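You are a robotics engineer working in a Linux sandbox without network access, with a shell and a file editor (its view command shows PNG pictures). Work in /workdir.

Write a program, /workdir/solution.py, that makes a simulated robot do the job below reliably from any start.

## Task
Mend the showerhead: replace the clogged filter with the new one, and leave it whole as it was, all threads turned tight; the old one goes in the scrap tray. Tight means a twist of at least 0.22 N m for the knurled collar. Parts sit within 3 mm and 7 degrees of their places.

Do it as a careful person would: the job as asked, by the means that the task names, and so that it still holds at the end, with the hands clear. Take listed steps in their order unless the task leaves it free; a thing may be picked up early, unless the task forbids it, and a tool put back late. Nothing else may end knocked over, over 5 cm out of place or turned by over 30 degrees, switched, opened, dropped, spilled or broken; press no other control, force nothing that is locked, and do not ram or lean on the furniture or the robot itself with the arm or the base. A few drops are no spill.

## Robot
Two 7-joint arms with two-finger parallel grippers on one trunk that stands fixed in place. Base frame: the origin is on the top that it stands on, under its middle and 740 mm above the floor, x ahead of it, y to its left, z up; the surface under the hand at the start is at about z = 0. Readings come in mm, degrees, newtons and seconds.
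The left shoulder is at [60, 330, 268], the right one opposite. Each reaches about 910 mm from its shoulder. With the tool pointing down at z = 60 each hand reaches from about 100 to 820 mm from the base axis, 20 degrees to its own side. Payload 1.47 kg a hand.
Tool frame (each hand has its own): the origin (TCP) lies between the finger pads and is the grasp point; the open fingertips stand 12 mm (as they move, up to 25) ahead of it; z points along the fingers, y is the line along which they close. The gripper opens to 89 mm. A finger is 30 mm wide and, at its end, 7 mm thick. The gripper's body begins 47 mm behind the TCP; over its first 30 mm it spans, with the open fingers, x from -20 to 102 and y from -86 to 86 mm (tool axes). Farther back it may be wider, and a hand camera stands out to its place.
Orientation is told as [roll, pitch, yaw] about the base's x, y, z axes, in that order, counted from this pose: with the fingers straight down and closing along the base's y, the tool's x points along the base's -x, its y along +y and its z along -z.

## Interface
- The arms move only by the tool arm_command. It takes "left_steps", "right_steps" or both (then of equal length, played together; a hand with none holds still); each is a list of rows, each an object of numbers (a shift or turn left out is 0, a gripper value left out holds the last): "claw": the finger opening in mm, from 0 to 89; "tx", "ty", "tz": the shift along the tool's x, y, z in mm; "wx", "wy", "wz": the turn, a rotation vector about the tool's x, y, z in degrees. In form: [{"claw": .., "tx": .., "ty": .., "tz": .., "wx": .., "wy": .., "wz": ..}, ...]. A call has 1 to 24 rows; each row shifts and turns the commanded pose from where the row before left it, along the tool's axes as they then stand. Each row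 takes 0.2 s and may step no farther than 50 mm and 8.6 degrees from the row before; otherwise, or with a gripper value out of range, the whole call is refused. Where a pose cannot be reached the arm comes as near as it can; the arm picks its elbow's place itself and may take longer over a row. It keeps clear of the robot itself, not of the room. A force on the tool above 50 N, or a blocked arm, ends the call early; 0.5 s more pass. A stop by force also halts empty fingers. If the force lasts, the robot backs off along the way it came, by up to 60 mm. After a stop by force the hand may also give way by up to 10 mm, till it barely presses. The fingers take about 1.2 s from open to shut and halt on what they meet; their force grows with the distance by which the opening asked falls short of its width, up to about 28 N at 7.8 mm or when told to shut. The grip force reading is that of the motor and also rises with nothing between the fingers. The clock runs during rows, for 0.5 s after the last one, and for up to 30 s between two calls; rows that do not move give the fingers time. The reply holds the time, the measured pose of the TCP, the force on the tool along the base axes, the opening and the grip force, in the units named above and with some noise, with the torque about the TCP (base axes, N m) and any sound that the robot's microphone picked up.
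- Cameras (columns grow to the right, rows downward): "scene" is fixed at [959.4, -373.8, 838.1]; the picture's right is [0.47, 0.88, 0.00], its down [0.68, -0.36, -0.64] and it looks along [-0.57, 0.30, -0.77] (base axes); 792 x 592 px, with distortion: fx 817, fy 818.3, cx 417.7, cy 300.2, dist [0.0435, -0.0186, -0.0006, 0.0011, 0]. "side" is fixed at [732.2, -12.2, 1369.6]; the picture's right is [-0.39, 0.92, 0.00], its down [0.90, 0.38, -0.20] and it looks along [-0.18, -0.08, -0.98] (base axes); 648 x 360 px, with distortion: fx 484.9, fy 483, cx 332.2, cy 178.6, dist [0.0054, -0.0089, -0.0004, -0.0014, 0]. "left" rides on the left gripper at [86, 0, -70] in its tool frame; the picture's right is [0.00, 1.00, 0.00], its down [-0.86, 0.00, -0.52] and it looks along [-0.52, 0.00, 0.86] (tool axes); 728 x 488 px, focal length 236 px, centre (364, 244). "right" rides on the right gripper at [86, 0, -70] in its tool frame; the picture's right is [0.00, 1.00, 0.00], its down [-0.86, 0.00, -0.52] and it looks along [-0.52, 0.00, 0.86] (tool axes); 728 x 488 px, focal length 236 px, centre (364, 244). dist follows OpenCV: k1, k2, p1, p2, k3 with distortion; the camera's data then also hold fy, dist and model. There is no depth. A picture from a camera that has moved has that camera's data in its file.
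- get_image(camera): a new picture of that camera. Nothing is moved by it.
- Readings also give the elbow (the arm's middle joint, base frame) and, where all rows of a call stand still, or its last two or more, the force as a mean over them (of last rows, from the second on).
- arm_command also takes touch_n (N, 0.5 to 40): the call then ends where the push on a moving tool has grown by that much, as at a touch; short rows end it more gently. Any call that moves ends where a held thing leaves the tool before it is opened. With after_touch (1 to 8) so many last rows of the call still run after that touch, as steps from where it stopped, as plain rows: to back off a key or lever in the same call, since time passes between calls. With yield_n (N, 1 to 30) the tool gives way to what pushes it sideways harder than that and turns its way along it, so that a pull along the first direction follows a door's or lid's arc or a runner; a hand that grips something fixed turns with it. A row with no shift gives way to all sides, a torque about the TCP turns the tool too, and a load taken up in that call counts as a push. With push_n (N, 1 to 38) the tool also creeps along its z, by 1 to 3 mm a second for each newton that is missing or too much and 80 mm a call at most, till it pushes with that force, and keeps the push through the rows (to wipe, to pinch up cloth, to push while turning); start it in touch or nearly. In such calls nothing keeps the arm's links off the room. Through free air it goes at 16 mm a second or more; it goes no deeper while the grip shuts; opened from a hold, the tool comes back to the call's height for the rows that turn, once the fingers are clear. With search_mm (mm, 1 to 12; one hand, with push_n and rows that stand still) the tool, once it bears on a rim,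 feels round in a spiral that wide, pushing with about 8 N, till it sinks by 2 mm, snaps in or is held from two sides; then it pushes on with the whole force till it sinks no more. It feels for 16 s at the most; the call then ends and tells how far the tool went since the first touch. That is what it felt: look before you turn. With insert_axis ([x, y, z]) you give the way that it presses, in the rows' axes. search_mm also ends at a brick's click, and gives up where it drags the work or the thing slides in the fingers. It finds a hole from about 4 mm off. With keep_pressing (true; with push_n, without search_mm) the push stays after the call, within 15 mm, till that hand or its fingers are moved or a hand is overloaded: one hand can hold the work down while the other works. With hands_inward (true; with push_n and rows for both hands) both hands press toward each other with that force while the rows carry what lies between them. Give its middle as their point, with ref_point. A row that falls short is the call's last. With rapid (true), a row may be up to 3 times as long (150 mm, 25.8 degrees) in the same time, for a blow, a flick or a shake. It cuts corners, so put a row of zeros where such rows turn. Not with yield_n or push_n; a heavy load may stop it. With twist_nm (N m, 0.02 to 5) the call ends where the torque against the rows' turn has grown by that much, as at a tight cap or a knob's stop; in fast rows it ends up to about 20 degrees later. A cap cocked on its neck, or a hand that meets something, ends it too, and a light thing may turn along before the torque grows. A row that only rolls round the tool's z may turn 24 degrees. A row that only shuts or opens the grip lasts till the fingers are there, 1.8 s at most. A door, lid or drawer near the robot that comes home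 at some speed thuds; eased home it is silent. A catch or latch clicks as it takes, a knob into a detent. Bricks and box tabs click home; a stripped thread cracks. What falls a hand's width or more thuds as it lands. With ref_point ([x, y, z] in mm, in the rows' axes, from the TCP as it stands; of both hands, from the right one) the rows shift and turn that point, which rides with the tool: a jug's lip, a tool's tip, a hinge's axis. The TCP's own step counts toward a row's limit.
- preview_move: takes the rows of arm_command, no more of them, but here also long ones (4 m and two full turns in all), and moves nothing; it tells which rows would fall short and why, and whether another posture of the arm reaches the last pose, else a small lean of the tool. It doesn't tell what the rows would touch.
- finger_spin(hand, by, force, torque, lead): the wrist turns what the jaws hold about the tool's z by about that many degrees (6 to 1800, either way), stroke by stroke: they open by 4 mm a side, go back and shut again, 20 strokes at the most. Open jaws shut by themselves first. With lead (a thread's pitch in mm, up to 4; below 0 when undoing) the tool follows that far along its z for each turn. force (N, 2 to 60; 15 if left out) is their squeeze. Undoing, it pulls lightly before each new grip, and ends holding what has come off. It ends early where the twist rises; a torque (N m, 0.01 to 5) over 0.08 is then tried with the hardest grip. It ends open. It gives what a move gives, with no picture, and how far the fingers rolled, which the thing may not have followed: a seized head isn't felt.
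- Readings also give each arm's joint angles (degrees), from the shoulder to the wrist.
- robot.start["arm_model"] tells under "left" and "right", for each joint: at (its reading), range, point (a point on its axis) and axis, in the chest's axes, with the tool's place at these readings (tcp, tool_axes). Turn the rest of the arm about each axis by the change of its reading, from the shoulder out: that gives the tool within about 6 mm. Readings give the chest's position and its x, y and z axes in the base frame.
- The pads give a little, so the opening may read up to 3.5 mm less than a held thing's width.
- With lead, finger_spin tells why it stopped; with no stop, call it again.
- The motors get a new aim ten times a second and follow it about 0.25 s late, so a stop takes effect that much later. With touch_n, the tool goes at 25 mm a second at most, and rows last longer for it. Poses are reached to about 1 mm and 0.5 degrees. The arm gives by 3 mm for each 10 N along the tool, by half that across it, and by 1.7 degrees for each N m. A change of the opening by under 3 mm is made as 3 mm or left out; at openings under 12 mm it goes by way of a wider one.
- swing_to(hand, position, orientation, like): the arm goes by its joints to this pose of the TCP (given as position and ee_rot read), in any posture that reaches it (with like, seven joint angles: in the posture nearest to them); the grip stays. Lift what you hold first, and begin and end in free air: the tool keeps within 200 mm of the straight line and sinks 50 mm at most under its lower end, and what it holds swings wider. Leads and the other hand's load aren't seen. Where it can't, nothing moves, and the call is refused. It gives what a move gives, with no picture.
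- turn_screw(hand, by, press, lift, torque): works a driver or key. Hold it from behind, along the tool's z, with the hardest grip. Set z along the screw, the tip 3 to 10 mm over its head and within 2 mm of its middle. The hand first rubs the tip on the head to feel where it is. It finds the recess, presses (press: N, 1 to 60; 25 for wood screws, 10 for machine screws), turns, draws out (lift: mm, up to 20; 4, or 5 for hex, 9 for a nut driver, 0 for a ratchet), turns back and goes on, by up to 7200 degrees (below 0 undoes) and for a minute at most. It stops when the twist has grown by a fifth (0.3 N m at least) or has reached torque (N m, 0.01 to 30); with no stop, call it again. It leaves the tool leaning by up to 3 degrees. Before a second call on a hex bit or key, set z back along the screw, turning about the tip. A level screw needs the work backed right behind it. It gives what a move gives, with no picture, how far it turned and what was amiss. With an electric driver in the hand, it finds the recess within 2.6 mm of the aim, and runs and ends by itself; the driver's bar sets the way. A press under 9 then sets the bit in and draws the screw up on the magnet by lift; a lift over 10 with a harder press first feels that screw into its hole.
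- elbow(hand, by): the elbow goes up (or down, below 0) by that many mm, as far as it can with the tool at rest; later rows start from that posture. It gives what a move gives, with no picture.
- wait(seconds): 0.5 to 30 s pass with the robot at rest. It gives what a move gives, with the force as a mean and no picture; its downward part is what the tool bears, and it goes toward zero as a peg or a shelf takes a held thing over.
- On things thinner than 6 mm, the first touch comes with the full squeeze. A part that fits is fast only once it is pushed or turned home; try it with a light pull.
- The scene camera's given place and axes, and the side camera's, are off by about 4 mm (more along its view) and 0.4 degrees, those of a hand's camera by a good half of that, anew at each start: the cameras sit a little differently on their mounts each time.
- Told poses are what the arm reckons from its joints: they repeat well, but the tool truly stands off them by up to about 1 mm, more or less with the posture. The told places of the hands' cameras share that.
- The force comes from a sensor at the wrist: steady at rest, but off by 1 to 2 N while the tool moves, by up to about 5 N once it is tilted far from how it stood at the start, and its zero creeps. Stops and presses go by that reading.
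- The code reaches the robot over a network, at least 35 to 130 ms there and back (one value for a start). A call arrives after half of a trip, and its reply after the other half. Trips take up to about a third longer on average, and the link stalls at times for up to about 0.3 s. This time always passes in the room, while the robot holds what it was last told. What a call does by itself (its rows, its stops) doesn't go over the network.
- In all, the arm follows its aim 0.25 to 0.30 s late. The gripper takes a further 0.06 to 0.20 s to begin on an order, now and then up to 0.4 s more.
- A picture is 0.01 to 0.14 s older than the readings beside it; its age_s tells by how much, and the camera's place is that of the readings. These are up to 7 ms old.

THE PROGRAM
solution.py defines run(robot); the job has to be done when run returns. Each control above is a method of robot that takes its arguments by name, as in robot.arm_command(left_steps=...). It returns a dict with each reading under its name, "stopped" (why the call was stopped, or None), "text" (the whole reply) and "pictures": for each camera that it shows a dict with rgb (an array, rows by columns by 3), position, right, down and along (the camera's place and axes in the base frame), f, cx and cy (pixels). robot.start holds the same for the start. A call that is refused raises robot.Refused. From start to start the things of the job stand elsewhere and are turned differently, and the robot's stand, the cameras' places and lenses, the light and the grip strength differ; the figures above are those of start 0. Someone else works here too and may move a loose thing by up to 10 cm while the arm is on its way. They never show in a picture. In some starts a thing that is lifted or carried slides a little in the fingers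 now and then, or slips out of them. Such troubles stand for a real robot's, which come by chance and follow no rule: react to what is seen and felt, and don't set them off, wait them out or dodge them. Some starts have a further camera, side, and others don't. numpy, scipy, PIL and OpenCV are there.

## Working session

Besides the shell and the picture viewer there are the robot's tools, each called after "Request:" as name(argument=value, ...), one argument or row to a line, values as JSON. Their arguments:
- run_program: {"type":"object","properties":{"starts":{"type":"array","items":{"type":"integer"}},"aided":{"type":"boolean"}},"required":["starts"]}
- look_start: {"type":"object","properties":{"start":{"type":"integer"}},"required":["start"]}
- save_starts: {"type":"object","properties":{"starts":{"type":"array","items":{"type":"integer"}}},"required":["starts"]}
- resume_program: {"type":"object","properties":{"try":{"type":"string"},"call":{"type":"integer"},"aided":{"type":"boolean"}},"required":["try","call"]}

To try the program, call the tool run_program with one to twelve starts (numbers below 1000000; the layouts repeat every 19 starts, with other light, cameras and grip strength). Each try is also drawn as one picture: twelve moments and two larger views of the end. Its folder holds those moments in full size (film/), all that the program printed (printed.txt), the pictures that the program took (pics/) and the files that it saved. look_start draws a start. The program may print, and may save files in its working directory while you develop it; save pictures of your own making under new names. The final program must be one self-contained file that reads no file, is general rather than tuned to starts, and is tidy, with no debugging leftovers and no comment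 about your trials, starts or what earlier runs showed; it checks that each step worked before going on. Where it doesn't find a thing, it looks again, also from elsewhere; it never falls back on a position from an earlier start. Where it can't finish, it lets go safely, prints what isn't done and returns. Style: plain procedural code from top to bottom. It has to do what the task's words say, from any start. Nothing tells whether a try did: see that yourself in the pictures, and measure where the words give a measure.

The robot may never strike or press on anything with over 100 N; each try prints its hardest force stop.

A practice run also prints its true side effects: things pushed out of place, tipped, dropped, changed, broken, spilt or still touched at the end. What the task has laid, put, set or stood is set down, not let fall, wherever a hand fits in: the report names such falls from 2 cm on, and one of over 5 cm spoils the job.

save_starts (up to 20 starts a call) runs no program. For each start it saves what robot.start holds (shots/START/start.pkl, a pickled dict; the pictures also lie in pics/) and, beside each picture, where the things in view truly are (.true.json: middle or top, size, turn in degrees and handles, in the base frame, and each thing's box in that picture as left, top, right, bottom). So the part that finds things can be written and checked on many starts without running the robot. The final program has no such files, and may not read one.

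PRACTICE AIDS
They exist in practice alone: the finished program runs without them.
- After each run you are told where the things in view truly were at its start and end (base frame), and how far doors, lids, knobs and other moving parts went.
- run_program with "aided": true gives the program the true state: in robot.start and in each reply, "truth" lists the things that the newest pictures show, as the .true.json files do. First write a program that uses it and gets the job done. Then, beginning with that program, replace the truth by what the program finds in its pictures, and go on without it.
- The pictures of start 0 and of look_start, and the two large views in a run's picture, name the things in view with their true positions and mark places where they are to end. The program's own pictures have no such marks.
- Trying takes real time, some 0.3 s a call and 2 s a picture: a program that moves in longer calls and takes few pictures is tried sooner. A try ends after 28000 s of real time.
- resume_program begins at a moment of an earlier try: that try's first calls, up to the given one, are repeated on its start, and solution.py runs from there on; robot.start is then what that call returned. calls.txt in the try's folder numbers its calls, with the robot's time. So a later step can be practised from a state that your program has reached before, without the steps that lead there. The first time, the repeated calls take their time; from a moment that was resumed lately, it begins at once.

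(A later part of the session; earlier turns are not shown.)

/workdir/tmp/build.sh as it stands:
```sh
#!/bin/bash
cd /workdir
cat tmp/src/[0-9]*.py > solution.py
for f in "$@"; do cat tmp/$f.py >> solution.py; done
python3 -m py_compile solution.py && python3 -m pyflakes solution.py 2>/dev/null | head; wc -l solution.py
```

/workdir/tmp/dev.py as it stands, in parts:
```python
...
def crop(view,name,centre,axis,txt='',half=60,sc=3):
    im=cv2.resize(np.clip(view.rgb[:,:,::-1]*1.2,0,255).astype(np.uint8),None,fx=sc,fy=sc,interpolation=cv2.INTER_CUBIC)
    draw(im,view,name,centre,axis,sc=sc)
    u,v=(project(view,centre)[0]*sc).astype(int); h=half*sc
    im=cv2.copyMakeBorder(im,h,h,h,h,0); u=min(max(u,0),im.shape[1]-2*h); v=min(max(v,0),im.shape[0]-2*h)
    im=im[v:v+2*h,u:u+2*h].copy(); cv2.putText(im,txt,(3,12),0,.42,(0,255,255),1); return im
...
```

Request:
run_program(
  starts=[300,301,302,303,304,305,306,307,308,309,310,311],
)

```text
start 300: the program ran to its end; ended at 572 s after 289 calls; force stops 0; side effects: none; picture: runs/058_start300/film.png
truly, at the start (base frame, mm): new filter middle [94.0, -16.0, 30.0], turned 52.0 degrees; spray face middle [275.0, -250.0, 96.0], turned -90.0 degrees; knurled collar middle [275.0, -250.0, 79.0], turned -90.0 degrees; scrap tray top [237.0, -547.0, 4.0], turned -103.0 degrees; scrap tray middle [237.0, -547.0, 14.0], turned -103.0 degrees; tape measure middle [645.0, -530.0, 33.0], turned -3.0 degrees; leaflet middle [573.0, -241.0, 133.0], turned -91.0 degrees
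truly, at the end (base frame, mm): spray face middle [276.0, -250.0, 96.0], turned -90.0 degrees; knurled collar middle [275.0, -250.0, 79.0], turned 25.0 degrees; clogged filter middle [243.0, -547.0, 34.0], turned -90.0 degrees; scrap tray top [237.0, -547.0, 4.0], turned -103.0 degrees; leaflet middle [573.0, -241.0, 133.0], turned -91.0 degrees
The collar is tightened with 0.46 N m.
The new filter is in, the showerhead is whole and tight, and the clogged filter is in the scrap tray.

start 301: the program ran to its end; ended at 538 s after 284 calls; force stops 0; side effects: none; picture: runs/058_start301/film.png
truly, at the start (base frame, mm): new filter middle [355.0, -132.0, 30.0], turned -26.0 degrees; spray face middle [550.0, -25.0, 96.0], turned 0.0 degrees; knurled collar middle [550.0, -25.0, 79.0], turned 0.0 degrees; scrap tray top [820.0, 81.0, 4.0], turned 8.0 degrees; leaflet middle [475.0, 190.0, 133.0], turned 17.0 degrees
truly, at the end (base frame, mm): spray face middle [551.0, -25.0, 96.0], turned -1.0 degrees; knurled collar middle [550.0, -25.0, 79.0], turned 113.0 degrees; clogged filter middle [838.0, 92.0, 34.0], turned -12.0 degrees; scrap tray top [820.0, 81.0, 4.0], turned 8.0 degrees; leaflet middle [475.0, 190.0, 133.0], turned 17.0 degrees
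truly, parts that move: small spray bottle trigger turns from 0 (shut) to 20 (open) degrees: -0 at the start, -0 to -0 on the way, -0 at the end
The collar is tightened with 0.45 N m.
The new filter is in, the showerhead is whole and tight, and the clogged filter is in the scrap tray.

start 302: the program ran to its end; ended at 554 s after 292 calls; force stops 0; side effects: none; picture: runs/058_start302/film.png
truly, at the start (base frame, mm): new filter middle [26.0, 92.0, 30.0], turned 103.0 degrees; spray face middle [175.0, 150.0, 96.0], turned -90.0 degrees; knurled collar middle [175.0, 150.0, 79.0], turned -90.0 degrees; scrap tray top [143.0, -60.0, 4.0], turned -72.0 degrees; leaflet middle [495.0, 202.0, 133.0], turned -83.0 degrees; tape measure middle [545.0, -130.0, 33.0], turned -3.0 degrees; scrap tray middle [143.0, -60.0, 14.0], turned -72.0 degrees
truly, at the end (base frame, mm): spray face middle [175.0, 151.0, 96.0], turned -87.0 degrees; knurled collar middle [175.0, 150.0, 79.0], turned 24.0 degrees; clogged filter middle [143.0, -60.0, 34.0], turned -90.0 degrees; scrap tray top [143.0, -60.0, 4.0], turned -72.0 degrees; scrap tray middle [143.0, -60.0, 14.0], turned -72.0 degrees; leaflet middle [495.0, 202.0, 133.0], turned -83.0 degrees; tape measure middle [545.0, -130.0, 33.0], turned -3.0 degrees
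truly, parts that move: small spray bottle trigger turns from 0 (shut) to 20 (open) degrees: -0 at the start, -0 to -0 on the way, -0 at the end
The collar is tightened with 0.49 N m.
The new filter is in, the showerhead is whole and tight, and the clogged filter is in the scrap tray.

start 303: the program ran to its end; ended at 570 s after 287 calls; force stops 0; side effects: none; picture: runs/058_start303/film.png
truly, at the start (base frame, mm): new filter middle [366.0, -291.0, 30.0], turned 143.0 degrees; spray face middle [400.0, -75.0, 96.0], turned 0.0 degrees; knurled collar middle [400.0, -75.0, 79.0], turned 0.0 degrees; scrap tray top [697.0, 47.0, 4.0], turned -12.0 degrees; leaflet middle [376.0, 107.0, 133.0], turned 0.0 degrees
truly, at the end (base frame, mm): spray face middle [401.0, -75.0, 96.0], turned 0.0 degrees; knurled collar middle [400.0, -75.0, 79.0], turned 103.0 degrees; clogged filter middle [699.0, 47.0, 34.0], turned 0.0 degrees; scrap tray top [697.0, 47.0, 4.0], turned -12.0 degrees; tape measure middle [681.0, 295.0, 33.0], turned 87.0 degrees; small spray bottle trigger middle [911.0, 345.0, 180.0], turned to -0.0 degrees (shut 0.0, open 20.0); leaflet middle [376.0, 107.0, 133.0], turned 0.0 degrees; scrap tray middle [697.0, 47.0, 14.0], turned -12.0 degrees; small spray bottle middle [940.0, 335.0, 112.0], turned -20.0 degrees
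truly, parts that move: small spray bottle trigger turns from 0 (shut) to 20 (open) degrees: -0 at the start, -0 to -0 on the way, -0 at the end
The collar is tightened with 0.65 N m.
The new filter is in, the showerhead is whole and tight, and the clogged filter is in the scrap tray.

start 304: the program ran to its end; ended at 534 s after 285 calls; force stops 0; side effects: none; picture: runs/058_start304/film.png
truly, at the start (base frame, mm): new filter middle [269.0, -78.0, 30.0], turned 75.0 degrees; spray face middle [400.0, -75.0, 96.0], turned 0.0 degrees; knurled collar middle [400.0, -75.0, 79.0], turned 0.0 degrees; scrap tray top [696.0, -2.0, 4.0], turned -7.0 degrees; leaflet middle [284.0, 122.0, 133.0], turned 6.0 degrees
truly, at the end (base frame, mm): spray face middle [400.0, -75.0, 96.0], turned 1.0 degrees; knurled collar middle [400.0, -75.0, 79.0], turned 104.0 degrees; clogged filter middle [696.0, -1.0, 34.0], turned 20.0 degrees; scrap tray top [696.0, -2.0, 4.0], turned -7.0 degrees; tape measure middle [681.0, 295.0, 33.0], turned 87.0 degrees; scrap tray middle [696.0, -2.0, 14.0], turned -7.0 degrees; leaflet middle [284.0, 122.0, 133.0], turned 6.0 degrees
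The collar is tightened with 0.47 N m.
The new filter is in, the showerhead is whole and tight, and the clogged filter is in the scrap tray.

start 305: the program ran to its end; ended at 562 s after 302 calls; force stops 0; side effects: none; picture: runs/058_start305/film.png
truly, at the start (base frame, mm): new filter middle [209.0, -17.0, 30.0], turned 151.0 degrees; spray face middle [275.0, -250.0, 96.0], turned -90.0 degrees; knurled collar middle [275.0, -250.0, 79.0], turned -90.0 degrees; scrap tray top [257.0, -485.0, 4.0], turned -116.0 degrees; scrap tray middle [257.0, -485.0, 14.0], turned -116.0 degrees; leaflet middle [527.0, -234.0, 133.0], turned -87.0 degrees
truly, at the end (base frame, mm): spray face middle [275.0, -250.0, 96.0], turned -90.0 degrees; knurled collar middle [275.0, -250.0, 79.0], turned 22.0 degrees; clogged filter middle [265.0, -471.0, 34.0], turned -71.0 degrees; scrap tray top [257.0, -485.0, 4.0], turned -116.0 degrees; leaflet middle [527.0, -234.0, 133.0], turned -87.0 degrees
The collar is tightened with 0.41 N m.
The new filter is in, the showerhead is whole and tight, and the clogged filter is in the scrap tray.

start 306: the program ran to its end; ended at 558 s after 284 calls; force stops 0; side effects: none; picture: runs/058_start306/film.png
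truly, at the start (base frame, mm): new filter middle [378.0, -42.0, 30.0], turned 43.0 degrees; spray face middle [500.0, -75.0, 96.0], turned 0.0 degrees; knurled collar middle [500.0, -75.0, 79.0], turned 0.0 degrees; scrap tray top [705.0, -99.0, 4.0], turned 22.0 degrees; leaflet middle [508.0, 167.0, 133.0], turned 7.0 degrees
truly, at the end (base frame, mm): spray face middle [501.0, -75.0, 96.0], turned 0.0 degrees; knurled collar middle [500.0, -75.0, 79.0], turned 108.0 degrees; clogged filter middle [709.0, -98.0, 34.0], turned 0.0 degrees; scrap tray top [705.0, -99.0, 4.0], turned 22.0 degrees; leaflet middle [508.0, 167.0, 133.0], turned 7.0 degrees; scrap tray middle [705.0, -99.0, 14.0], turned 22.0 degrees
The collar is tightened with 0.60 N m.
The new filter is in, the showerhead is whole and tight, and the clogged filter is in the scrap tray.

start 307: the program ran to its end; ended at 609 s after 325 calls; force stops 0; side effects: none; picture: runs/058_start307/film.png
truly, at the start (base frame, mm): new filter middle [134.0, -16.0, 30.0], turned 70.0 degrees; spray face middle [225.0, 100.0, 96.0], turned -90.0 degrees; knurled collar middle [225.0, 100.0, 79.0], turned -90.0 degrees; scrap tray top [191.0, -160.0, 4.0], turned -115.0 degrees; leaflet middle [507.0, 205.0, 133.0], turned -97.0 degrees; tape measure middle [595.0, -180.0, 33.0], turned -3.0 degrees; scrap tray middle [191.0, -160.0, 14.0], turned -115.0 degrees
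truly, at the end (base frame, mm): spray face middle [225.0, 101.0, 96.0], turned -91.0 degrees; knurled collar middle [225.0, 100.0, 79.0], turned 15.0 degrees; clogged filter middle [190.0, -159.0, 34.0], turned -90.0 degrees; scrap tray top [191.0, -160.0, 4.0], turned -115.0 degrees; scrap tray middle [191.0, -160.0, 14.0], turned -115.0 degrees; leaflet middle [507.0, 205.0, 133.0], turned -97.0 degrees; tape measure middle [595.0, -180.0, 33.0], turned -3.0 degrees
Trouble: the disc was not between the jaws.
The collar is tightened with 0.49 N m.
The new filter is in, the showerhead is whole and tight, and the clogged filter is in the scrap tray.

start 308: the program ran to its end; ended at 557 s after 289 calls; force stops 0; side effects: none; picture: runs/058_start308/film.png
truly, at the start (base frame, mm): new filter middle [191.0, 242.0, 30.0], turned -161.0 degrees; spray face middle [225.0, 50.0, 96.0], turned -90.0 degrees; knurled collar middle [225.0, 50.0, 79.0], turned -90.0 degrees; scrap tray top [156.0, -106.0, 4.0], turned -72.0 degrees; leaflet middle [488.0, 51.0, 133.0], turned -86.0 degrees; tape measure middle [595.0, -230.0, 33.0], turned -3.0 degrees
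truly, at the end (base frame, mm): spray face middle [225.0, 50.0, 96.0], turned -96.0 degrees; knurled collar middle [225.0, 50.0, 79.0], turned 25.0 degrees; clogged filter middle [158.0, -106.0, 34.0], turned -90.0 degrees; scrap tray top [156.0, -106.0, 4.0], turned -72.0 degrees; leaflet middle [488.0, 51.0, 133.0], turned -86.0 degrees; small spray bottle trigger middle [646.0, -461.0, 180.0], turned to -0.0 degrees (shut 0.0, open 20.0); tape measure middle [595.0, -230.0, 33.0], turned -3.0 degrees
truly, parts that move: small spray bottle trigger turns from 0 (shut) to 20 (open) degrees: -0 at the start, -0 to -0 on the way, -0 at the end
The collar is tightened with 0.44 N m.
The new filter is in, the showerhead is whole and tight, and the clogged filter is in the scrap tray.

start 309: the program ran to its end; ended at 565 s after 302 calls; force stops 0; side effects: none; picture: runs/058_start309/film.png
truly, at the start (base frame, mm): new filter middle [147.0, 178.0, 30.0], turned -47.0 degrees; spray face middle [225.0, -100.0, 96.0], turned -90.0 degrees; knurled collar middle [225.0, -100.0, 79.0], turned -90.0 degrees; scrap tray top [254.0, -310.0, 4.0], turned -88.0 degrees; leaflet middle [548.0, -103.0, 133.0], turned -82.0 degrees; scrap tray middle [254.0, -310.0, 14.0], turned -88.0 degrees; tape measure middle [595.0, -380.0, 33.0], turned -3.0 degrees
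truly, at the end (base frame, mm): spray face middle [226.0, -100.0, 96.0], turned -88.0 degrees; knurled collar middle [225.0, -100.0, 79.0], turned 25.0 degrees; clogged filter middle [254.0, -310.0, 34.0], turned -50.0 degrees; scrap tray top [254.0, -310.0, 4.0], turned -88.0 degrees; leaflet middle [548.0, -103.0, 133.0], turned -82.0 degrees; tape measure middle [595.0, -380.0, 33.0], turned -3.0 degrees; scrap tray middle [254.0, -310.0, 14.0], turned -88.0 degrees
The collar is tightened with 0.44 N m.
The new filter is in, the showerhead is whole and tight, and the clogged filter is in the scrap tray.

start 310: the program ran to its end; ended at 622 s after 326 calls; force stops 0; side effects: none; picture: runs/058_start310/film.png
truly, at the start (base frame, mm): new filter middle [221.0, 326.0, 30.0], turned -173.0 degrees; spray face middle [175.0, 0.0, 96.0], turned -90.0 degrees; knurled collar middle [175.0, 0.0, 79.0], turned -90.0 degrees; scrap tray top [91.0, -195.0, 4.0], turned -107.0 degrees; leaflet middle [463.0, 129.0, 133.0], turned -75.0 degrees; tape measure middle [545.0, -280.0, 33.0], turned -3.0 degrees; scrap tray middle [91.0, -195.0, 14.0], turned -107.0 degrees
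truly, at the end (base frame, mm): spray face middle [175.0, 1.0, 96.0], turned -96.0 degrees; knurled collar middle [175.0, 0.0, 79.0], turned 13.0 degrees; clogged filter middle [94.0, -196.0, 34.0], turned -101.0 degrees; scrap tray top [91.0, -195.0, 4.0], turned -107.0 degrees; leaflet middle [463.0, 129.0, 133.0], turned -75.0 degrees; tape measure middle [545.0, -280.0, 33.0], turned -3.0 degrees; scrap tray middle [91.0, -195.0, 14.0], turned -107.0 degrees
Trouble: the old filter slipped out of the fingers.
Trouble: the new filter slipped out of the fingers.
The collar is tightened with 0.43 N m.
The new filter is in, the showerhead is whole and tight, and the clogged filter is in the scrap tray.

start 311: the program ran to its end; ended at 622 s after 328 calls; force stops 0; side effects: none; picture: runs/058_start311/film.png
truly, at the start (base frame, mm): new filter middle [227.0, -132.0, 30.0], turned -139.0 degrees; spray face middle [500.0, -75.0, 96.0], turned 0.0 degrees; knurled collar middle [500.0, -75.0, 79.0], turned 0.0 degrees; scrap tray top [696.0, -61.0, 4.0], turned 12.0 degrees; leaflet middle [394.0, 130.0, 133.0], turned -1.0 degrees
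truly, at the end (base frame, mm): spray face middle [500.0, -75.0, 96.0], turned 1.0 degrees; knurled collar middle [500.0, -75.0, 79.0], turned 111.0 degrees; clogged filter middle [701.0, -64.0, 34.0], turned 0.0 degrees; scrap tray top [696.0, -61.0, 4.0], turned 12.0 degrees; leaflet middle [394.0, 130.0, 133.0], turned -1.0 degrees; scrap tray middle [696.0, -61.0, 14.0], turned 12.0 degrees
Trouble: the disc was not between the jaws.
The collar is tightened with 0.48 N m.
The new filter is in, the showerhead is whole and tight, and the clogged filter is in the scrap tray.
```

```bash
cd /workdir; ls runs/058_start307 runs/058_start307/pics | head -150 | tr '\n' ' '; echo; cat runs/058_start307/printed.txt; awk 'NR>=150 && NR<=260' runs/058_start307/calls.txt | tr '\n' ';' | cut -c1-3500
```

```text
runs/058_start307: calls.txt film film.png pics printed.txt solution.py  runs/058_start307/pics: 000_left.json 000_left.png 000_right.json 000_right.png 000_scene.json 000_scene.png 000_side.json 000_side.png 012_scene.json 012_scene.png 013_right.json 013_right.png 014_left.json 014_left.png 015_side.json 015_side.png 016_scene.json 016_scene.png 017_right.json 017_right.png 018_left.json 018_left.png 019_side.json 019_side.png 026_right.json 026_right.png 029_right.json 029_right.png 034_right.json 034_right.png 038_right.json 038_right.png 042_right.json 042_right.png 108_right.json 108_right.png 113_right.json 113_right.png 120_right.json 120_right.png 129_right.json 129_right.png 135_right.json 135_right.png 142_right.json 142_right.png 150_right.json 150_right.png 156_right.json 156_right.png 163_right.json 163_right.png 172_right.json 172_right.png 173_scene.json 173_scene.png 174_side.json 174_side.png 179_right.json 179_right.png 187_right.json 187_right.png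 191_right.json 191_right.png 199_right.json 199_right.png 204_right.json 204_right.png 211_right.json 211_right.png 215_right.json 215_right.png 224_right.json 224_right.png 225_scene.json 225_scene.png 226_right.json 226_right.png 227_left.json 227_left.png 228_side.json 228_side.png 233_right.json 233_right.png 242_right.json 242_right.png 246_right.json 246_right.png 255_right.json 255_right.png 258_right.json 258_right.png 263_right.json 263_right.png 269_right.json 269_right.png 274_right.json 274_right.png 280_right.json 280_right.png 282_right.json 282_right.png 287_right.json 287_right.png 295_right.json 295_right.png 299_right.json 299_right.png 306_right.json 306_right.png 308_right.json 308_right.png 313_right.json 313_right.png 362_right.json 362_right.png 363_scene.json 363_scene.png 364_right.json 364_right.png 365_left.json 365_left.png 366_side.json 366_side.png 
Trouble: the disc was not between the jaws.
The collar is tightened with 0.49 N m.
The new filter is in, the showerhead is whole and tight, and the clogged filter is in the scrap tray.
150 296.3 s preview_move;151 298.9 s arm_command;152 300.0 s elbow;153 301.1 s wait;154 301.2 s get_image;155 303.4 s arm_command;156 305.9 s arm_command;157 307.0 s wait;158 307.1 s get_image;159 309.0 s arm_command;160 310.9 s arm_command;161 312.0 s elbow;162 312.8 s preview_move;163 315.3 s arm_command;164 316.4 s wait;165 316.5 s get_image;166 321.0 s arm_command;167 326.4 s arm_command;168 327.6 s arm_command;169 328.7 s wait;170 328.8 s get_image;171 332.9 s arm_command;172 334.3 s arm_command;173 335.1 s preview_move;174 337.7 s arm_command;175 338.8 s wait;176 338.9 s get_image;177 340.9 s arm_command;178 344.6 s arm_command;179 345.6 s wait;180 345.8 s get_image;181 347.8 s arm_command;182 349.7 s arm_command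;183 351.3 s arm_command;184 352.6 s arm_command;185 353.6 s preview_move;186 356.1 s arm_command;187 357.2 s wait;188 357.3 s get_image;189 358.8 s get_image;190 359.2 s get_image;191 359.4 s get_image;192 359.7 s get_image;193 364.1 s arm_command;194 364.9 s preview_move;195 367.1 s arm_command;196 368.2 s wait;197 368.3 s get_image;198 373.4 s arm_command;199 374.7 s preview_move;200 375.5 s preview_move;201 377.3 s arm_command;202 377.4 s preview_move;203 379.2 s arm_command;204 380.4 s wait;205 380.5 s get_image;206 382.5 s arm_command;207 386.1 s arm_command;208 387.2 s wait;209 387.3 s get_image;210 389.1 s arm_command;211 391.0 s arm_command;212 391.8 s preview_move;213 392.6 s preview_move;214 394.0 s arm_command;215 394.1 s preview_move;216 396.7 s arm_command;217 397.8 s wait;218 397.9 s get_image;219 400.2 s wait;220 400.4 s get_image;221 402.7 s arm_command;222 405.3 s arm_command;223 406.5 s arm_command;224 407.6 s wait;225 407.7 s get_image;226 409.1 s arm_command;227 410.8 s arm_command;228 411.7 s preview_move;229 414.0 s arm_command;230 415.1 s wait;231 415.2 s get_image;232 417.3 s arm_command;233 420.6 s arm_command;234 421.7 s wait;235 421.8 s get_image;236 424.2 s arm_command;237 425.9 s arm_command;238 426.7 s preview_move;239 429.1 s arm_command;240 430.2 s wait;241 430.3 s get_image;242 433.2 s wait;243 433.3 s get_image;244 435.7 s arm_command;245 440.2 s arm_command;246 441.4 s arm_command;247 442.5 s wait;248 442.6 s get_image;249 444.2 s arm_command;250 445.9 s arm_command;251 446.5 s preview_move;252 449.6 s arm_command;253 450.6 s elbow;254 451.7 s wait;255 451.8 s get_image;256 454.0 s arm_command;257 457.4 s arm_command;258 458.6 s wait;259 458.7 s get_image;260 461.1 s arm_command;
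```

View /workdir/runs/058_start307/film.png

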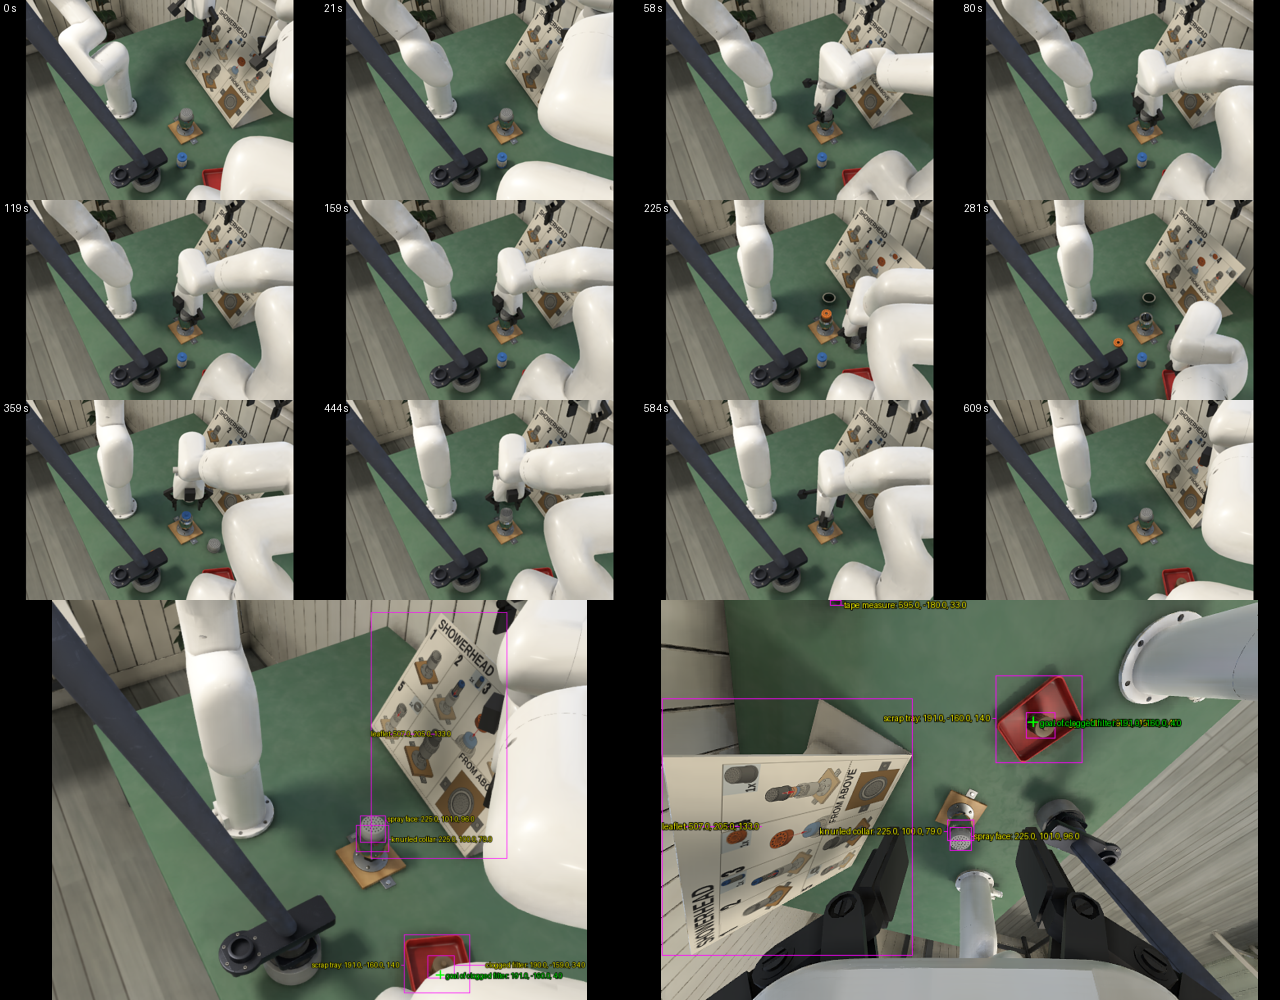

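```bash
cd /workdir; python3 - <<'EOF'
from PIL import Image
ims=[Image.open(f'runs/058_start307/pics/{n}_right.png').crop((164,60,564,400)) for n in (211,215,226,233,242,246)]
o=Image.new('RGB',(1200,680))
for i,m in enumerate(ims): o.paste(m,(i%3*400,i//3*340))
o.save('tmp/o.png')
EOF
grep -h "LOSE.*not between" runs/0[45]*/log.txt | cut -c1-170
```

```text
   LOSE [c273 p58 t505] collar was not between the jaws [] [500.2, -69.7, 86.3] 
   LOSE [c527 p143 t968] collar was not between the jaws [] [518.2, -92.4, 38.9] 
   LOSE [c187 p33 t356] disc was not between the jaws [] [256.2, -74.9, 4.6] TRUE [199.0, -49.0, 5.0] tilt 0 yaw -1.0
   LOSE [c277 p54 t495] face was not between the jaws [] [594.6, -2.2, 15.2] TRUE [554.0, 52.0, 15.0] tilt 0 yaw 2.0
   LOSE [c167 p66 t736] face was not between the jaws [] [-292.6, -327.3, 23.6] TRUE [406.0, -13.0, 20.0] tilt 164 yaw 175.0
   LOSE [c33 p11 t1028] old filter was not between the jaws [] [236.2, 11.5, 112.7] TRUE [74.0, -40.0, 17.0] tilt 91 yaw -97.0
   LOSE [c196 p56 t1377] old filter was not between the jaws [] [230.5, 13.2, 117.9] TRUE [29.0, -86.0, 17.0] tilt 91 yaw -98.0
   LOSE [c308 p98 t1596] old filter was not between the jaws [] [234.3, 11.4, 111.0] TRUE [29.0, -86.0, 17.0] tilt 91 yaw -98.0
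   LOSE [c454 p150 t1866] old filter was not between the jaws [] [221.7, 4.4, 110.9] TRUE [29.0, -86.0, 17.0] tilt 91 yaw -98.0
   LOSE [c371 p81 t638] face was not between the jaws [] [500.1, -75.6, 96.2] TRUE [507.0, -78.0, 110.0] tilt 32 yaw 3.0
   LOSE [c283 p55 t556] old filter was not between the jaws [] [159.5, 172.0, 29.3] TRUE [169.0, -88.0, 21.0] tilt 91 yaw -174.0
   LOSE [c388 p76 t702] disc was not between the jaws [] [298.9, -33.5, 4.5] TRUE [360.0, -13.0, 5.0] tilt 0 yaw -70.0
```

View /workdir/tmp/o.png

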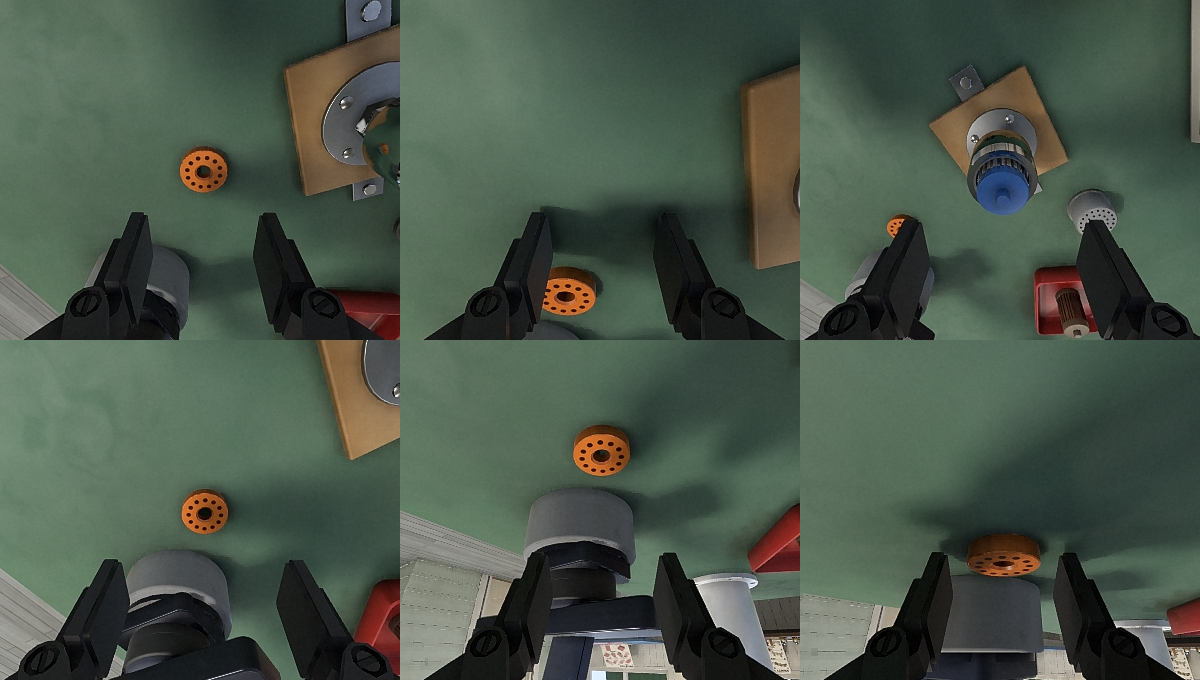

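Request:
run_program(
  starts=[312,313,314,315,316,317,318,319,320,321,322,323],
)

```text
start 312: the program ran to its end; ended at 576 s after 313 calls; force stops 0; side effects: none; picture: runs/059_start312/film.png
truly, at the start (base frame, mm): new filter middle [216.0, -322.0, 30.0], turned 167.0 degrees; spray face middle [75.0, -100.0, 96.0], turned 90.0 degrees; knurled collar middle [75.0, -100.0, 79.0], turned 90.0 degrees; scrap tray top [196.0, 97.0, 4.0], turned 86.0 degrees; scrap tray middle [196.0, 97.0, 14.0], turned 86.0 degrees
truly, at the end (base frame, mm): spray face middle [75.0, -101.0, 96.0], turned 92.0 degrees; knurled collar middle [75.0, -100.0, 79.0], turned 142.0 degrees; clogged filter middle [198.0, 97.0, 34.0], turned 90.0 degrees; scrap tray top [196.0, 97.0, 4.0], turned 86.0 degrees; scrap tray middle [196.0, 97.0, 14.0], turned 86.0 degrees
The collar is tightened with 0.56 N m.
The new filter is in, the showerhead is whole and tight, and the clogged filter is in the scrap tray.

start 313: the program ran to its end; ended at 557 s after 300 calls; force stops 0; side effects: none; picture: runs/059_start313/film.png
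truly, at the start (base frame, mm): new filter middle [458.0, 262.0, 30.0], turned 102.0 degrees; spray face middle [301.0, 194.0, 96.0], turned -135.0 degrees; knurled collar middle [301.0, 194.0, 79.0], turned -135.0 degrees; scrap tray top [153.0, 94.0, 4.0], turned -165.0 degrees; leaflet middle [468.0, 9.0, 133.0], turned -145.0 degrees; scrap tray middle [153.0, 94.0, 14.0], turned -165.0 degrees; tape measure middle [364.0, -265.0, 33.0], turned -48.0 degrees
truly, at the end (base frame, mm): spray face middle [300.0, 195.0, 96.0], turned -135.0 degrees; knurled collar middle [301.0, 194.0, 79.0], turned -24.0 degrees; clogged filter middle [154.0, 91.0, 34.0], turned -115.0 degrees; scrap tray top [153.0, 94.0, 4.0], turned -165.0 degrees; leaflet middle [468.0, 9.0, 133.0], turned -145.0 degrees; tape measure middle [364.0, -265.0, 33.0], turned -48.0 degrees; scrap tray middle [153.0, 94.0, 14.0], turned -165.0 degrees
truly, parts that move: small spray bottle trigger turns from 0 (shut) to 20 (open) degrees: -0 at the start, -0 to -0 on the way, -0 at the end
The collar is tightened with 0.50 N m.
The new filter is in, the showerhead is whole and tight, and the clogged filter is in the scrap tray.

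start 314: the program ran to its end; ended at 559 s after 289 calls; force stops 0; side effects: none; picture: runs/059_start314/film.png
truly, at the start (base frame, mm): new filter middle [194.0, -194.0, 30.0], turned -49.0 degrees; spray face middle [400.0, -75.0, 96.0], turned 0.0 degrees; knurled collar middle [400.0, -75.0, 79.0], turned 0.0 degrees; scrap tray top [649.0, -135.0, 4.0], turned -5.0 degrees; leaflet middle [347.0, 99.0, 133.0], turned -2.0 degrees
truly, at the end (base frame, mm): spray face middle [400.0, -75.0, 96.0], turned 0.0 degrees; knurled collar middle [400.0, -75.0, 79.0], turned 105.0 degrees; clogged filter middle [650.0, -138.0, 34.0], turned 0.0 degrees; scrap tray top [649.0, -135.0, 4.0], turned -5.0 degrees; tape measure middle [681.0, 295.0, 33.0], turned 87.0 degrees; scrap tray middle [649.0, -135.0, 14.0], turned -5.0 degrees; leaflet middle [347.0, 99.0, 133.0], turned -2.0 degrees; small spray bottle middle [940.0, 335.0, 112.0], turned -20.0 degrees
The collar is tightened with 0.46 N m.
The new filter is in, the showerhead is whole and tight, and the clogged filter is in the scrap tray.

start 315: the program ran to its end; ended at 556 s after 292 calls; force stops 0; side effects: none; picture: runs/059_start315/film.png
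truly, at the start (base frame, mm): new filter middle [319.0, 70.0, 30.0], turned -45.0 degrees; spray face middle [225.0, 0.0, 96.0], turned -90.0 degrees; knurled collar middle [225.0, 0.0, 79.0], turned -90.0 degrees; scrap tray top [88.0, -162.0, 4.0], turned -123.0 degrees; tape measure middle [595.0, -280.0, 33.0], turned -3.0 degrees; small spray bottle trigger middle [646.0, -511.0, 180.0], turned to -0.0 degrees (shut 0.0, open 20.0); leaflet middle [532.0, 22.0, 133.0], turned -84.0 degrees; small spray bottle middle [635.0, -540.0, 112.0], turned -110.0 degrees
truly, at the end (base frame, mm): spray face middle [225.0, 0.0, 96.0], turned -89.0 degrees; knurled collar middle [225.0, 0.0, 79.0], turned 21.0 degrees; clogged filter middle [104.0, -144.0, 34.0], turned -90.0 degrees; scrap tray top [88.0, -162.0, 4.0], turned -123.0 degrees; leaflet middle [532.0, 22.0, 133.0], turned -84.0 degrees
truly, parts that move: small spray bottle trigger turns from 0 (shut) to 20 (open) degrees: -0 at the start, -0 to -0 on the way, -0 at the end
The collar is tightened with 0.42 N m.
The new filter is in, the showerhead is whole and tight, and the clogged filter is in the scrap tray.

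start 316: the program ran to its end; ended at 578 s after 316 calls; force stops 0; side effects: none; picture: runs/059_start316/film.png
truly, at the start (base frame, mm): new filter middle [367.0, 342.0, 30.0], turned -140.0 degrees; spray face middle [301.0, 194.0, 96.0], turned -135.0 degrees; knurled collar middle [301.0, 194.0, 79.0], turned -135.0 degrees; scrap tray top [132.0, 78.0, 4.0], turned -137.0 degrees; leaflet middle [485.0, 61.0, 133.0], turned -140.0 degrees; scrap tray middle [132.0, 78.0, 14.0], turned -137.0 degrees; tape measure middle [364.0, -265.0, 33.0], turned -48.0 degrees
truly, at the end (base frame, mm): spray face middle [300.0, 195.0, 96.0], turned -135.0 degrees; knurled collar middle [301.0, 194.0, 79.0], turned -23.0 degrees; clogged filter middle [134.0, 76.0, 34.0], turned -135.0 degrees; scrap tray top [132.0, 78.0, 4.0], turned -137.0 degrees; leaflet middle [485.0, 61.0, 133.0], turned -140.0 degrees; tape measure middle [364.0, -265.0, 33.0], turned -48.0 degrees; scrap tray middle [132.0, 78.0, 14.0], turned -137.0 degrees
truly, parts that move: small spray bottle trigger turns from 0 (shut) to 20 (open) degrees: -0 at the start, -0 to -0 on the way, -0 at the end
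The collar is tightened with 0.50 N m.
The new filter is in, the showerhead is whole and tight, and the clogged filter is in the scrap tray.

start 317: the program ran to its end; ended at 559 s after 300 calls; force stops 0; side effects: none; picture: runs/059_start317/film.png
truly, at the start (base frame, mm): new filter middle [167.0, -162.0, 30.0], turned -67.0 degrees; spray face middle [500.0, -75.0, 96.0], turned 0.0 degrees; knurled collar middle [500.0, -75.0, 79.0], turned 0.0 degrees; scrap tray top [751.0, -78.0, 4.0], turned 20.0 degrees; leaflet middle [457.0, 165.0, 133.0], turned 13.0 degrees
truly, at the end (base frame, mm): spray face middle [501.0, -75.0, 96.0], turned 0.0 degrees; knurled collar middle [500.0, -75.0, 79.0], turned 110.0 degrees; clogged filter middle [755.0, -79.0, 34.0], turned 0.0 degrees; scrap tray top [751.0, -78.0, 4.0], turned 20.0 degrees; leaflet middle [457.0, 165.0, 133.0], turned 13.0 degrees; tape measure middle [781.0, 295.0, 33.0], turned 87.0 degrees; scrap tray middle [751.0, -78.0, 14.0], turned 20.0 degrees; small spray bottle trigger middle [1011.0, 345.0, 180.0], turned to -0.0 degrees (shut 0.0, open 20.0)
truly, parts that move: small spray bottle trigger turns from 0 (shut) to 20 (open) degrees: -0 at the start, -0 to -0 on the way, -0 at the end
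The collar is tightened with 0.41 N m.
The new filter is in, the showerhead is whole and tight, and the clogged filter is in the scrap tray.

start 318: the program ran to its end; ended at 596 s after 321 calls; force stops 0; side effects: none; picture: runs/059_start318/film.png
truly, at the start (base frame, mm): new filter middle [272.0, 133.0, 30.0], turned -155.0 degrees; spray face middle [175.0, 50.0, 96.0], turned -90.0 degrees; knurled collar middle [175.0, 50.0, 79.0], turned -90.0 degrees; scrap tray top [172.0, -130.0, 4.0], turned -58.0 degrees; leaflet middle [492.0, 64.0, 133.0], turned -89.0 degrees; tape measure middle [545.0, -230.0, 33.0], turned -3.0 degrees; scrap tray middle [172.0, -130.0, 14.0], turned -58.0 degrees
truly, at the end (base frame, mm): spray face middle [175.0, 50.0, 96.0], turned -110.0 degrees; knurled collar middle [175.0, 50.0, 79.0], turned -8.0 degrees; clogged filter middle [172.0, -131.0, 34.0], turned -95.0 degrees; scrap tray top [172.0, -130.0, 4.0], turned -58.0 degrees; leaflet middle [492.0, 64.0, 133.0], turned -89.0 degrees; scrap tray middle [172.0, -130.0, 14.0], turned -58.0 degrees; tape measure middle [545.0, -230.0, 33.0], turned -3.0 degrees
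Trouble: the old filter lies otherwise than was thought.
Trouble: the old filter lies otherwise than was thought.
Trouble: the old filter lies otherwise than was thought.
Trouble: the old filter lies otherwise than was thought.
The collar is tightened with 0.75 N m.
The new filter is in, the showerhead is whole and tight, and the clogged filter is in the scrap tray.

start 319: the program ran to its end; ended at 571 s after 295 calls; force stops 0; side effects: none; picture: runs/059_start319/film.png
truly, at the start (base frame, mm): new filter middle [94.0, -16.0, 30.0], turned 52.0 degrees; spray face middle [275.0, -250.0, 96.0], turned -90.0 degrees; knurled collar middle [275.0, -250.0, 79.0], turned -90.0 degrees; scrap tray top [237.0, -547.0, 4.0], turned -103.0 degrees; leaflet middle [573.0, -241.0, 133.0], turned -91.0 degrees; scrap tray middle [237.0, -547.0, 14.0], turned -103.0 degrees; tape measure middle [645.0, -530.0, 33.0], turned -3.0 degrees
truly, at the end (base frame, mm): spray face middle [275.0, -250.0, 96.0], turned -90.0 degrees; knurled collar middle [275.0, -250.0, 79.0], turned 25.0 degrees; clogged filter middle [239.0, -545.0, 34.0], turned -90.0 degrees; scrap tray top [237.0, -548.0, 4.0], turned -103.0 degrees; leaflet middle [573.0, -241.0, 133.0], turned -91.0 degrees
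Trouble: the scrap tray has been moved.
The collar is tightened with 0.43 N m.
The new filter is in, the showerhead is whole and tight, and the clogged filter is in the scrap tray.

start 320: the program ran to its end; ended at 571 s after 303 calls; force stops 0; side effects: none; picture: runs/059_start320/film.png
truly, at the start (base frame, mm): new filter middle [355.0, -132.0, 30.0], turned -26.0 degrees; spray face middle [550.0, -25.0, 96.0], turned 0.0 degrees; knurled collar middle [550.0, -25.0, 79.0], turned 0.0 degrees; scrap tray top [820.0, 82.0, 4.0], turned 8.0 degrees; leaflet middle [475.0, 190.0, 133.0], turned 17.0 degrees
truly, at the end (base frame, mm): spray face middle [550.0, -25.0, 96.0], turned 0.0 degrees; knurled collar middle [550.0, -25.0, 79.0], turned 109.0 degrees; clogged filter middle [824.0, 85.0, 34.0], turned 21.0 degrees; scrap tray top [820.0, 82.0, 4.0], turned 8.0 degrees; leaflet middle [475.0, 190.0, 133.0], turned 17.0 degrees
truly, parts that move: small spray bottle trigger turns from 0 (shut) to 20 (open) degrees: -0 at the start, -0 to -0 on the way, -0 at the end
The collar is tightened with 0.47 N m.
The new filter is in, the showerhead is whole and tight, and the clogged filter is in the scrap tray.

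start 321: the program ran to its end; ended at 608 s after 304 calls; force stops 0; side effects: none; picture: runs/059_start321/film.png
truly, at the start (base frame, mm): new filter middle [26.0, 92.0, 30.0], turned 103.0 degrees; spray face middle [175.0, 150.0, 96.0], turned -90.0 degrees; knurled collar middle [175.0, 150.0, 79.0], turned -90.0 degrees; scrap tray top [143.0, -60.0, 4.0], turned -72.0 degrees; leaflet middle [495.0, 202.0, 133.0], turned -83.0 degrees; tape measure middle [545.0, -130.0, 33.0], turned -3.0 degrees; small spray bottle trigger middle [596.0, -361.0, 180.0], turned to -0.0 degrees (shut 0.0, open 20.0)
truly, at the end (base frame, mm): spray face middle [175.0, 150.0, 96.0], turned -90.0 degrees; knurled collar middle [175.0, 150.0, 79.0], turned 22.0 degrees; clogged filter middle [139.0, -65.0, 34.0], turned -90.0 degrees; scrap tray top [143.0, -60.0, 4.0], turned -72.0 degrees; scrap tray middle [143.0, -60.0, 14.0], turned -72.0 degrees; leaflet middle [495.0, 202.0, 133.0], turned -83.0 degrees; tape measure middle [545.0, -130.0, 33.0], turned -3.0 degrees
truly, parts that move: small spray bottle trigger turns from 0 (shut) to 20 (open) degrees: -0 at the start, -0 to -0 on the way, -0 at the end
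The collar is tightened with 0.66 N m.
The new filter is in, the showerhead is whole and tight, and the clogged filter is in the scrap tray.

start 322: the program ran to its end; ended at 552 s after 287 calls; force stops 0; side effects: none; picture: runs/059_start322/film.png
truly, at the start (base frame, mm): new filter middle [366.0, -291.0, 30.0], turned 143.0 degrees; spray face middle [400.0, -75.0, 96.0], turned 0.0 degrees; knurled collar middle [400.0, -75.0, 79.0], turned 0.0 degrees; scrap tray top [697.0, 47.0, 4.0], turned -12.0 degrees; leaflet middle [376.0, 107.0, 133.0], turned 0.0 degrees
truly, at the end (base frame, mm): spray face middle [400.0, -75.0, 96.0], turned 0.0 degrees; knurled collar middle [400.0, -75.0, 79.0], turned 105.0 degrees; clogged filter middle [696.0, 46.0, 34.0], turned 0.0 degrees; scrap tray top [697.0, 47.0, 4.0], turned -12.0 degrees; tape measure middle [681.0, 295.0, 33.0], turned 87.0 degrees; leaflet middle [376.0, 107.0, 133.0], turned 0.0 degrees; scrap tray middle [697.0, 47.0, 14.0], turned -12.0 degrees; small spray bottle trigger middle [911.0, 345.0, 180.0], turned to -0.0 degrees (shut 0.0, open 20.0); small spray bottle middle [940.0, 335.0, 112.0], turned -20.0 degrees
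truly, parts that move: small spray bottle trigger turns from 0 (shut) to 20 (open) degrees: -0 at the start, -0 to -0 on the way, -0 at the end
The collar is tightened with 0.48 N m.
The new filter is in, the showerhead is whole and tight, and the clogged filter is in the scrap tray.

start 323: the program ran to its end; ended at 617 s after 329 calls; force stops 0; side effects: none; picture: runs/059_start323/film.png
truly, at the start (base frame, mm): new filter middle [269.0, -78.0, 30.0], turned 75.0 degrees; spray face middle [400.0, -75.0, 96.0], turned 0.0 degrees; knurled collar middle [400.0, -75.0, 79.0], turned 0.0 degrees; scrap tray top [696.0, -2.0, 4.0], turned -7.0 degrees; leaflet middle [284.0, 122.0, 133.0], turned 6.0 degrees
truly, at the end (base frame, mm): spray face middle [400.0, -75.0, 96.0], turned -1.0 degrees; knurled collar middle [400.0, -75.0, 79.0], turned 103.0 degrees; clogged filter middle [703.0, 0.0, 34.0], turned 0.0 degrees; scrap tray top [696.0, -2.0, 4.0], turned -7.0 degrees; tape measure middle [681.0, 295.0, 33.0], turned 87.0 degrees; scrap tray middle [696.0, -2.0, 14.0], turned -7.0 degrees; leaflet middle [284.0, 122.0, 133.0], turned 6.0 degrees
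Trouble: the disc slipped out of the fingers.
The collar is tightened with 0.61 N m.
The new filter is in, the showerhead is whole and tight, and the clogged filter is in the scrap tray.
```

```bash
cd /workdir; tmp/build.sh debug_tail
```

```text
1914 solution.py
```

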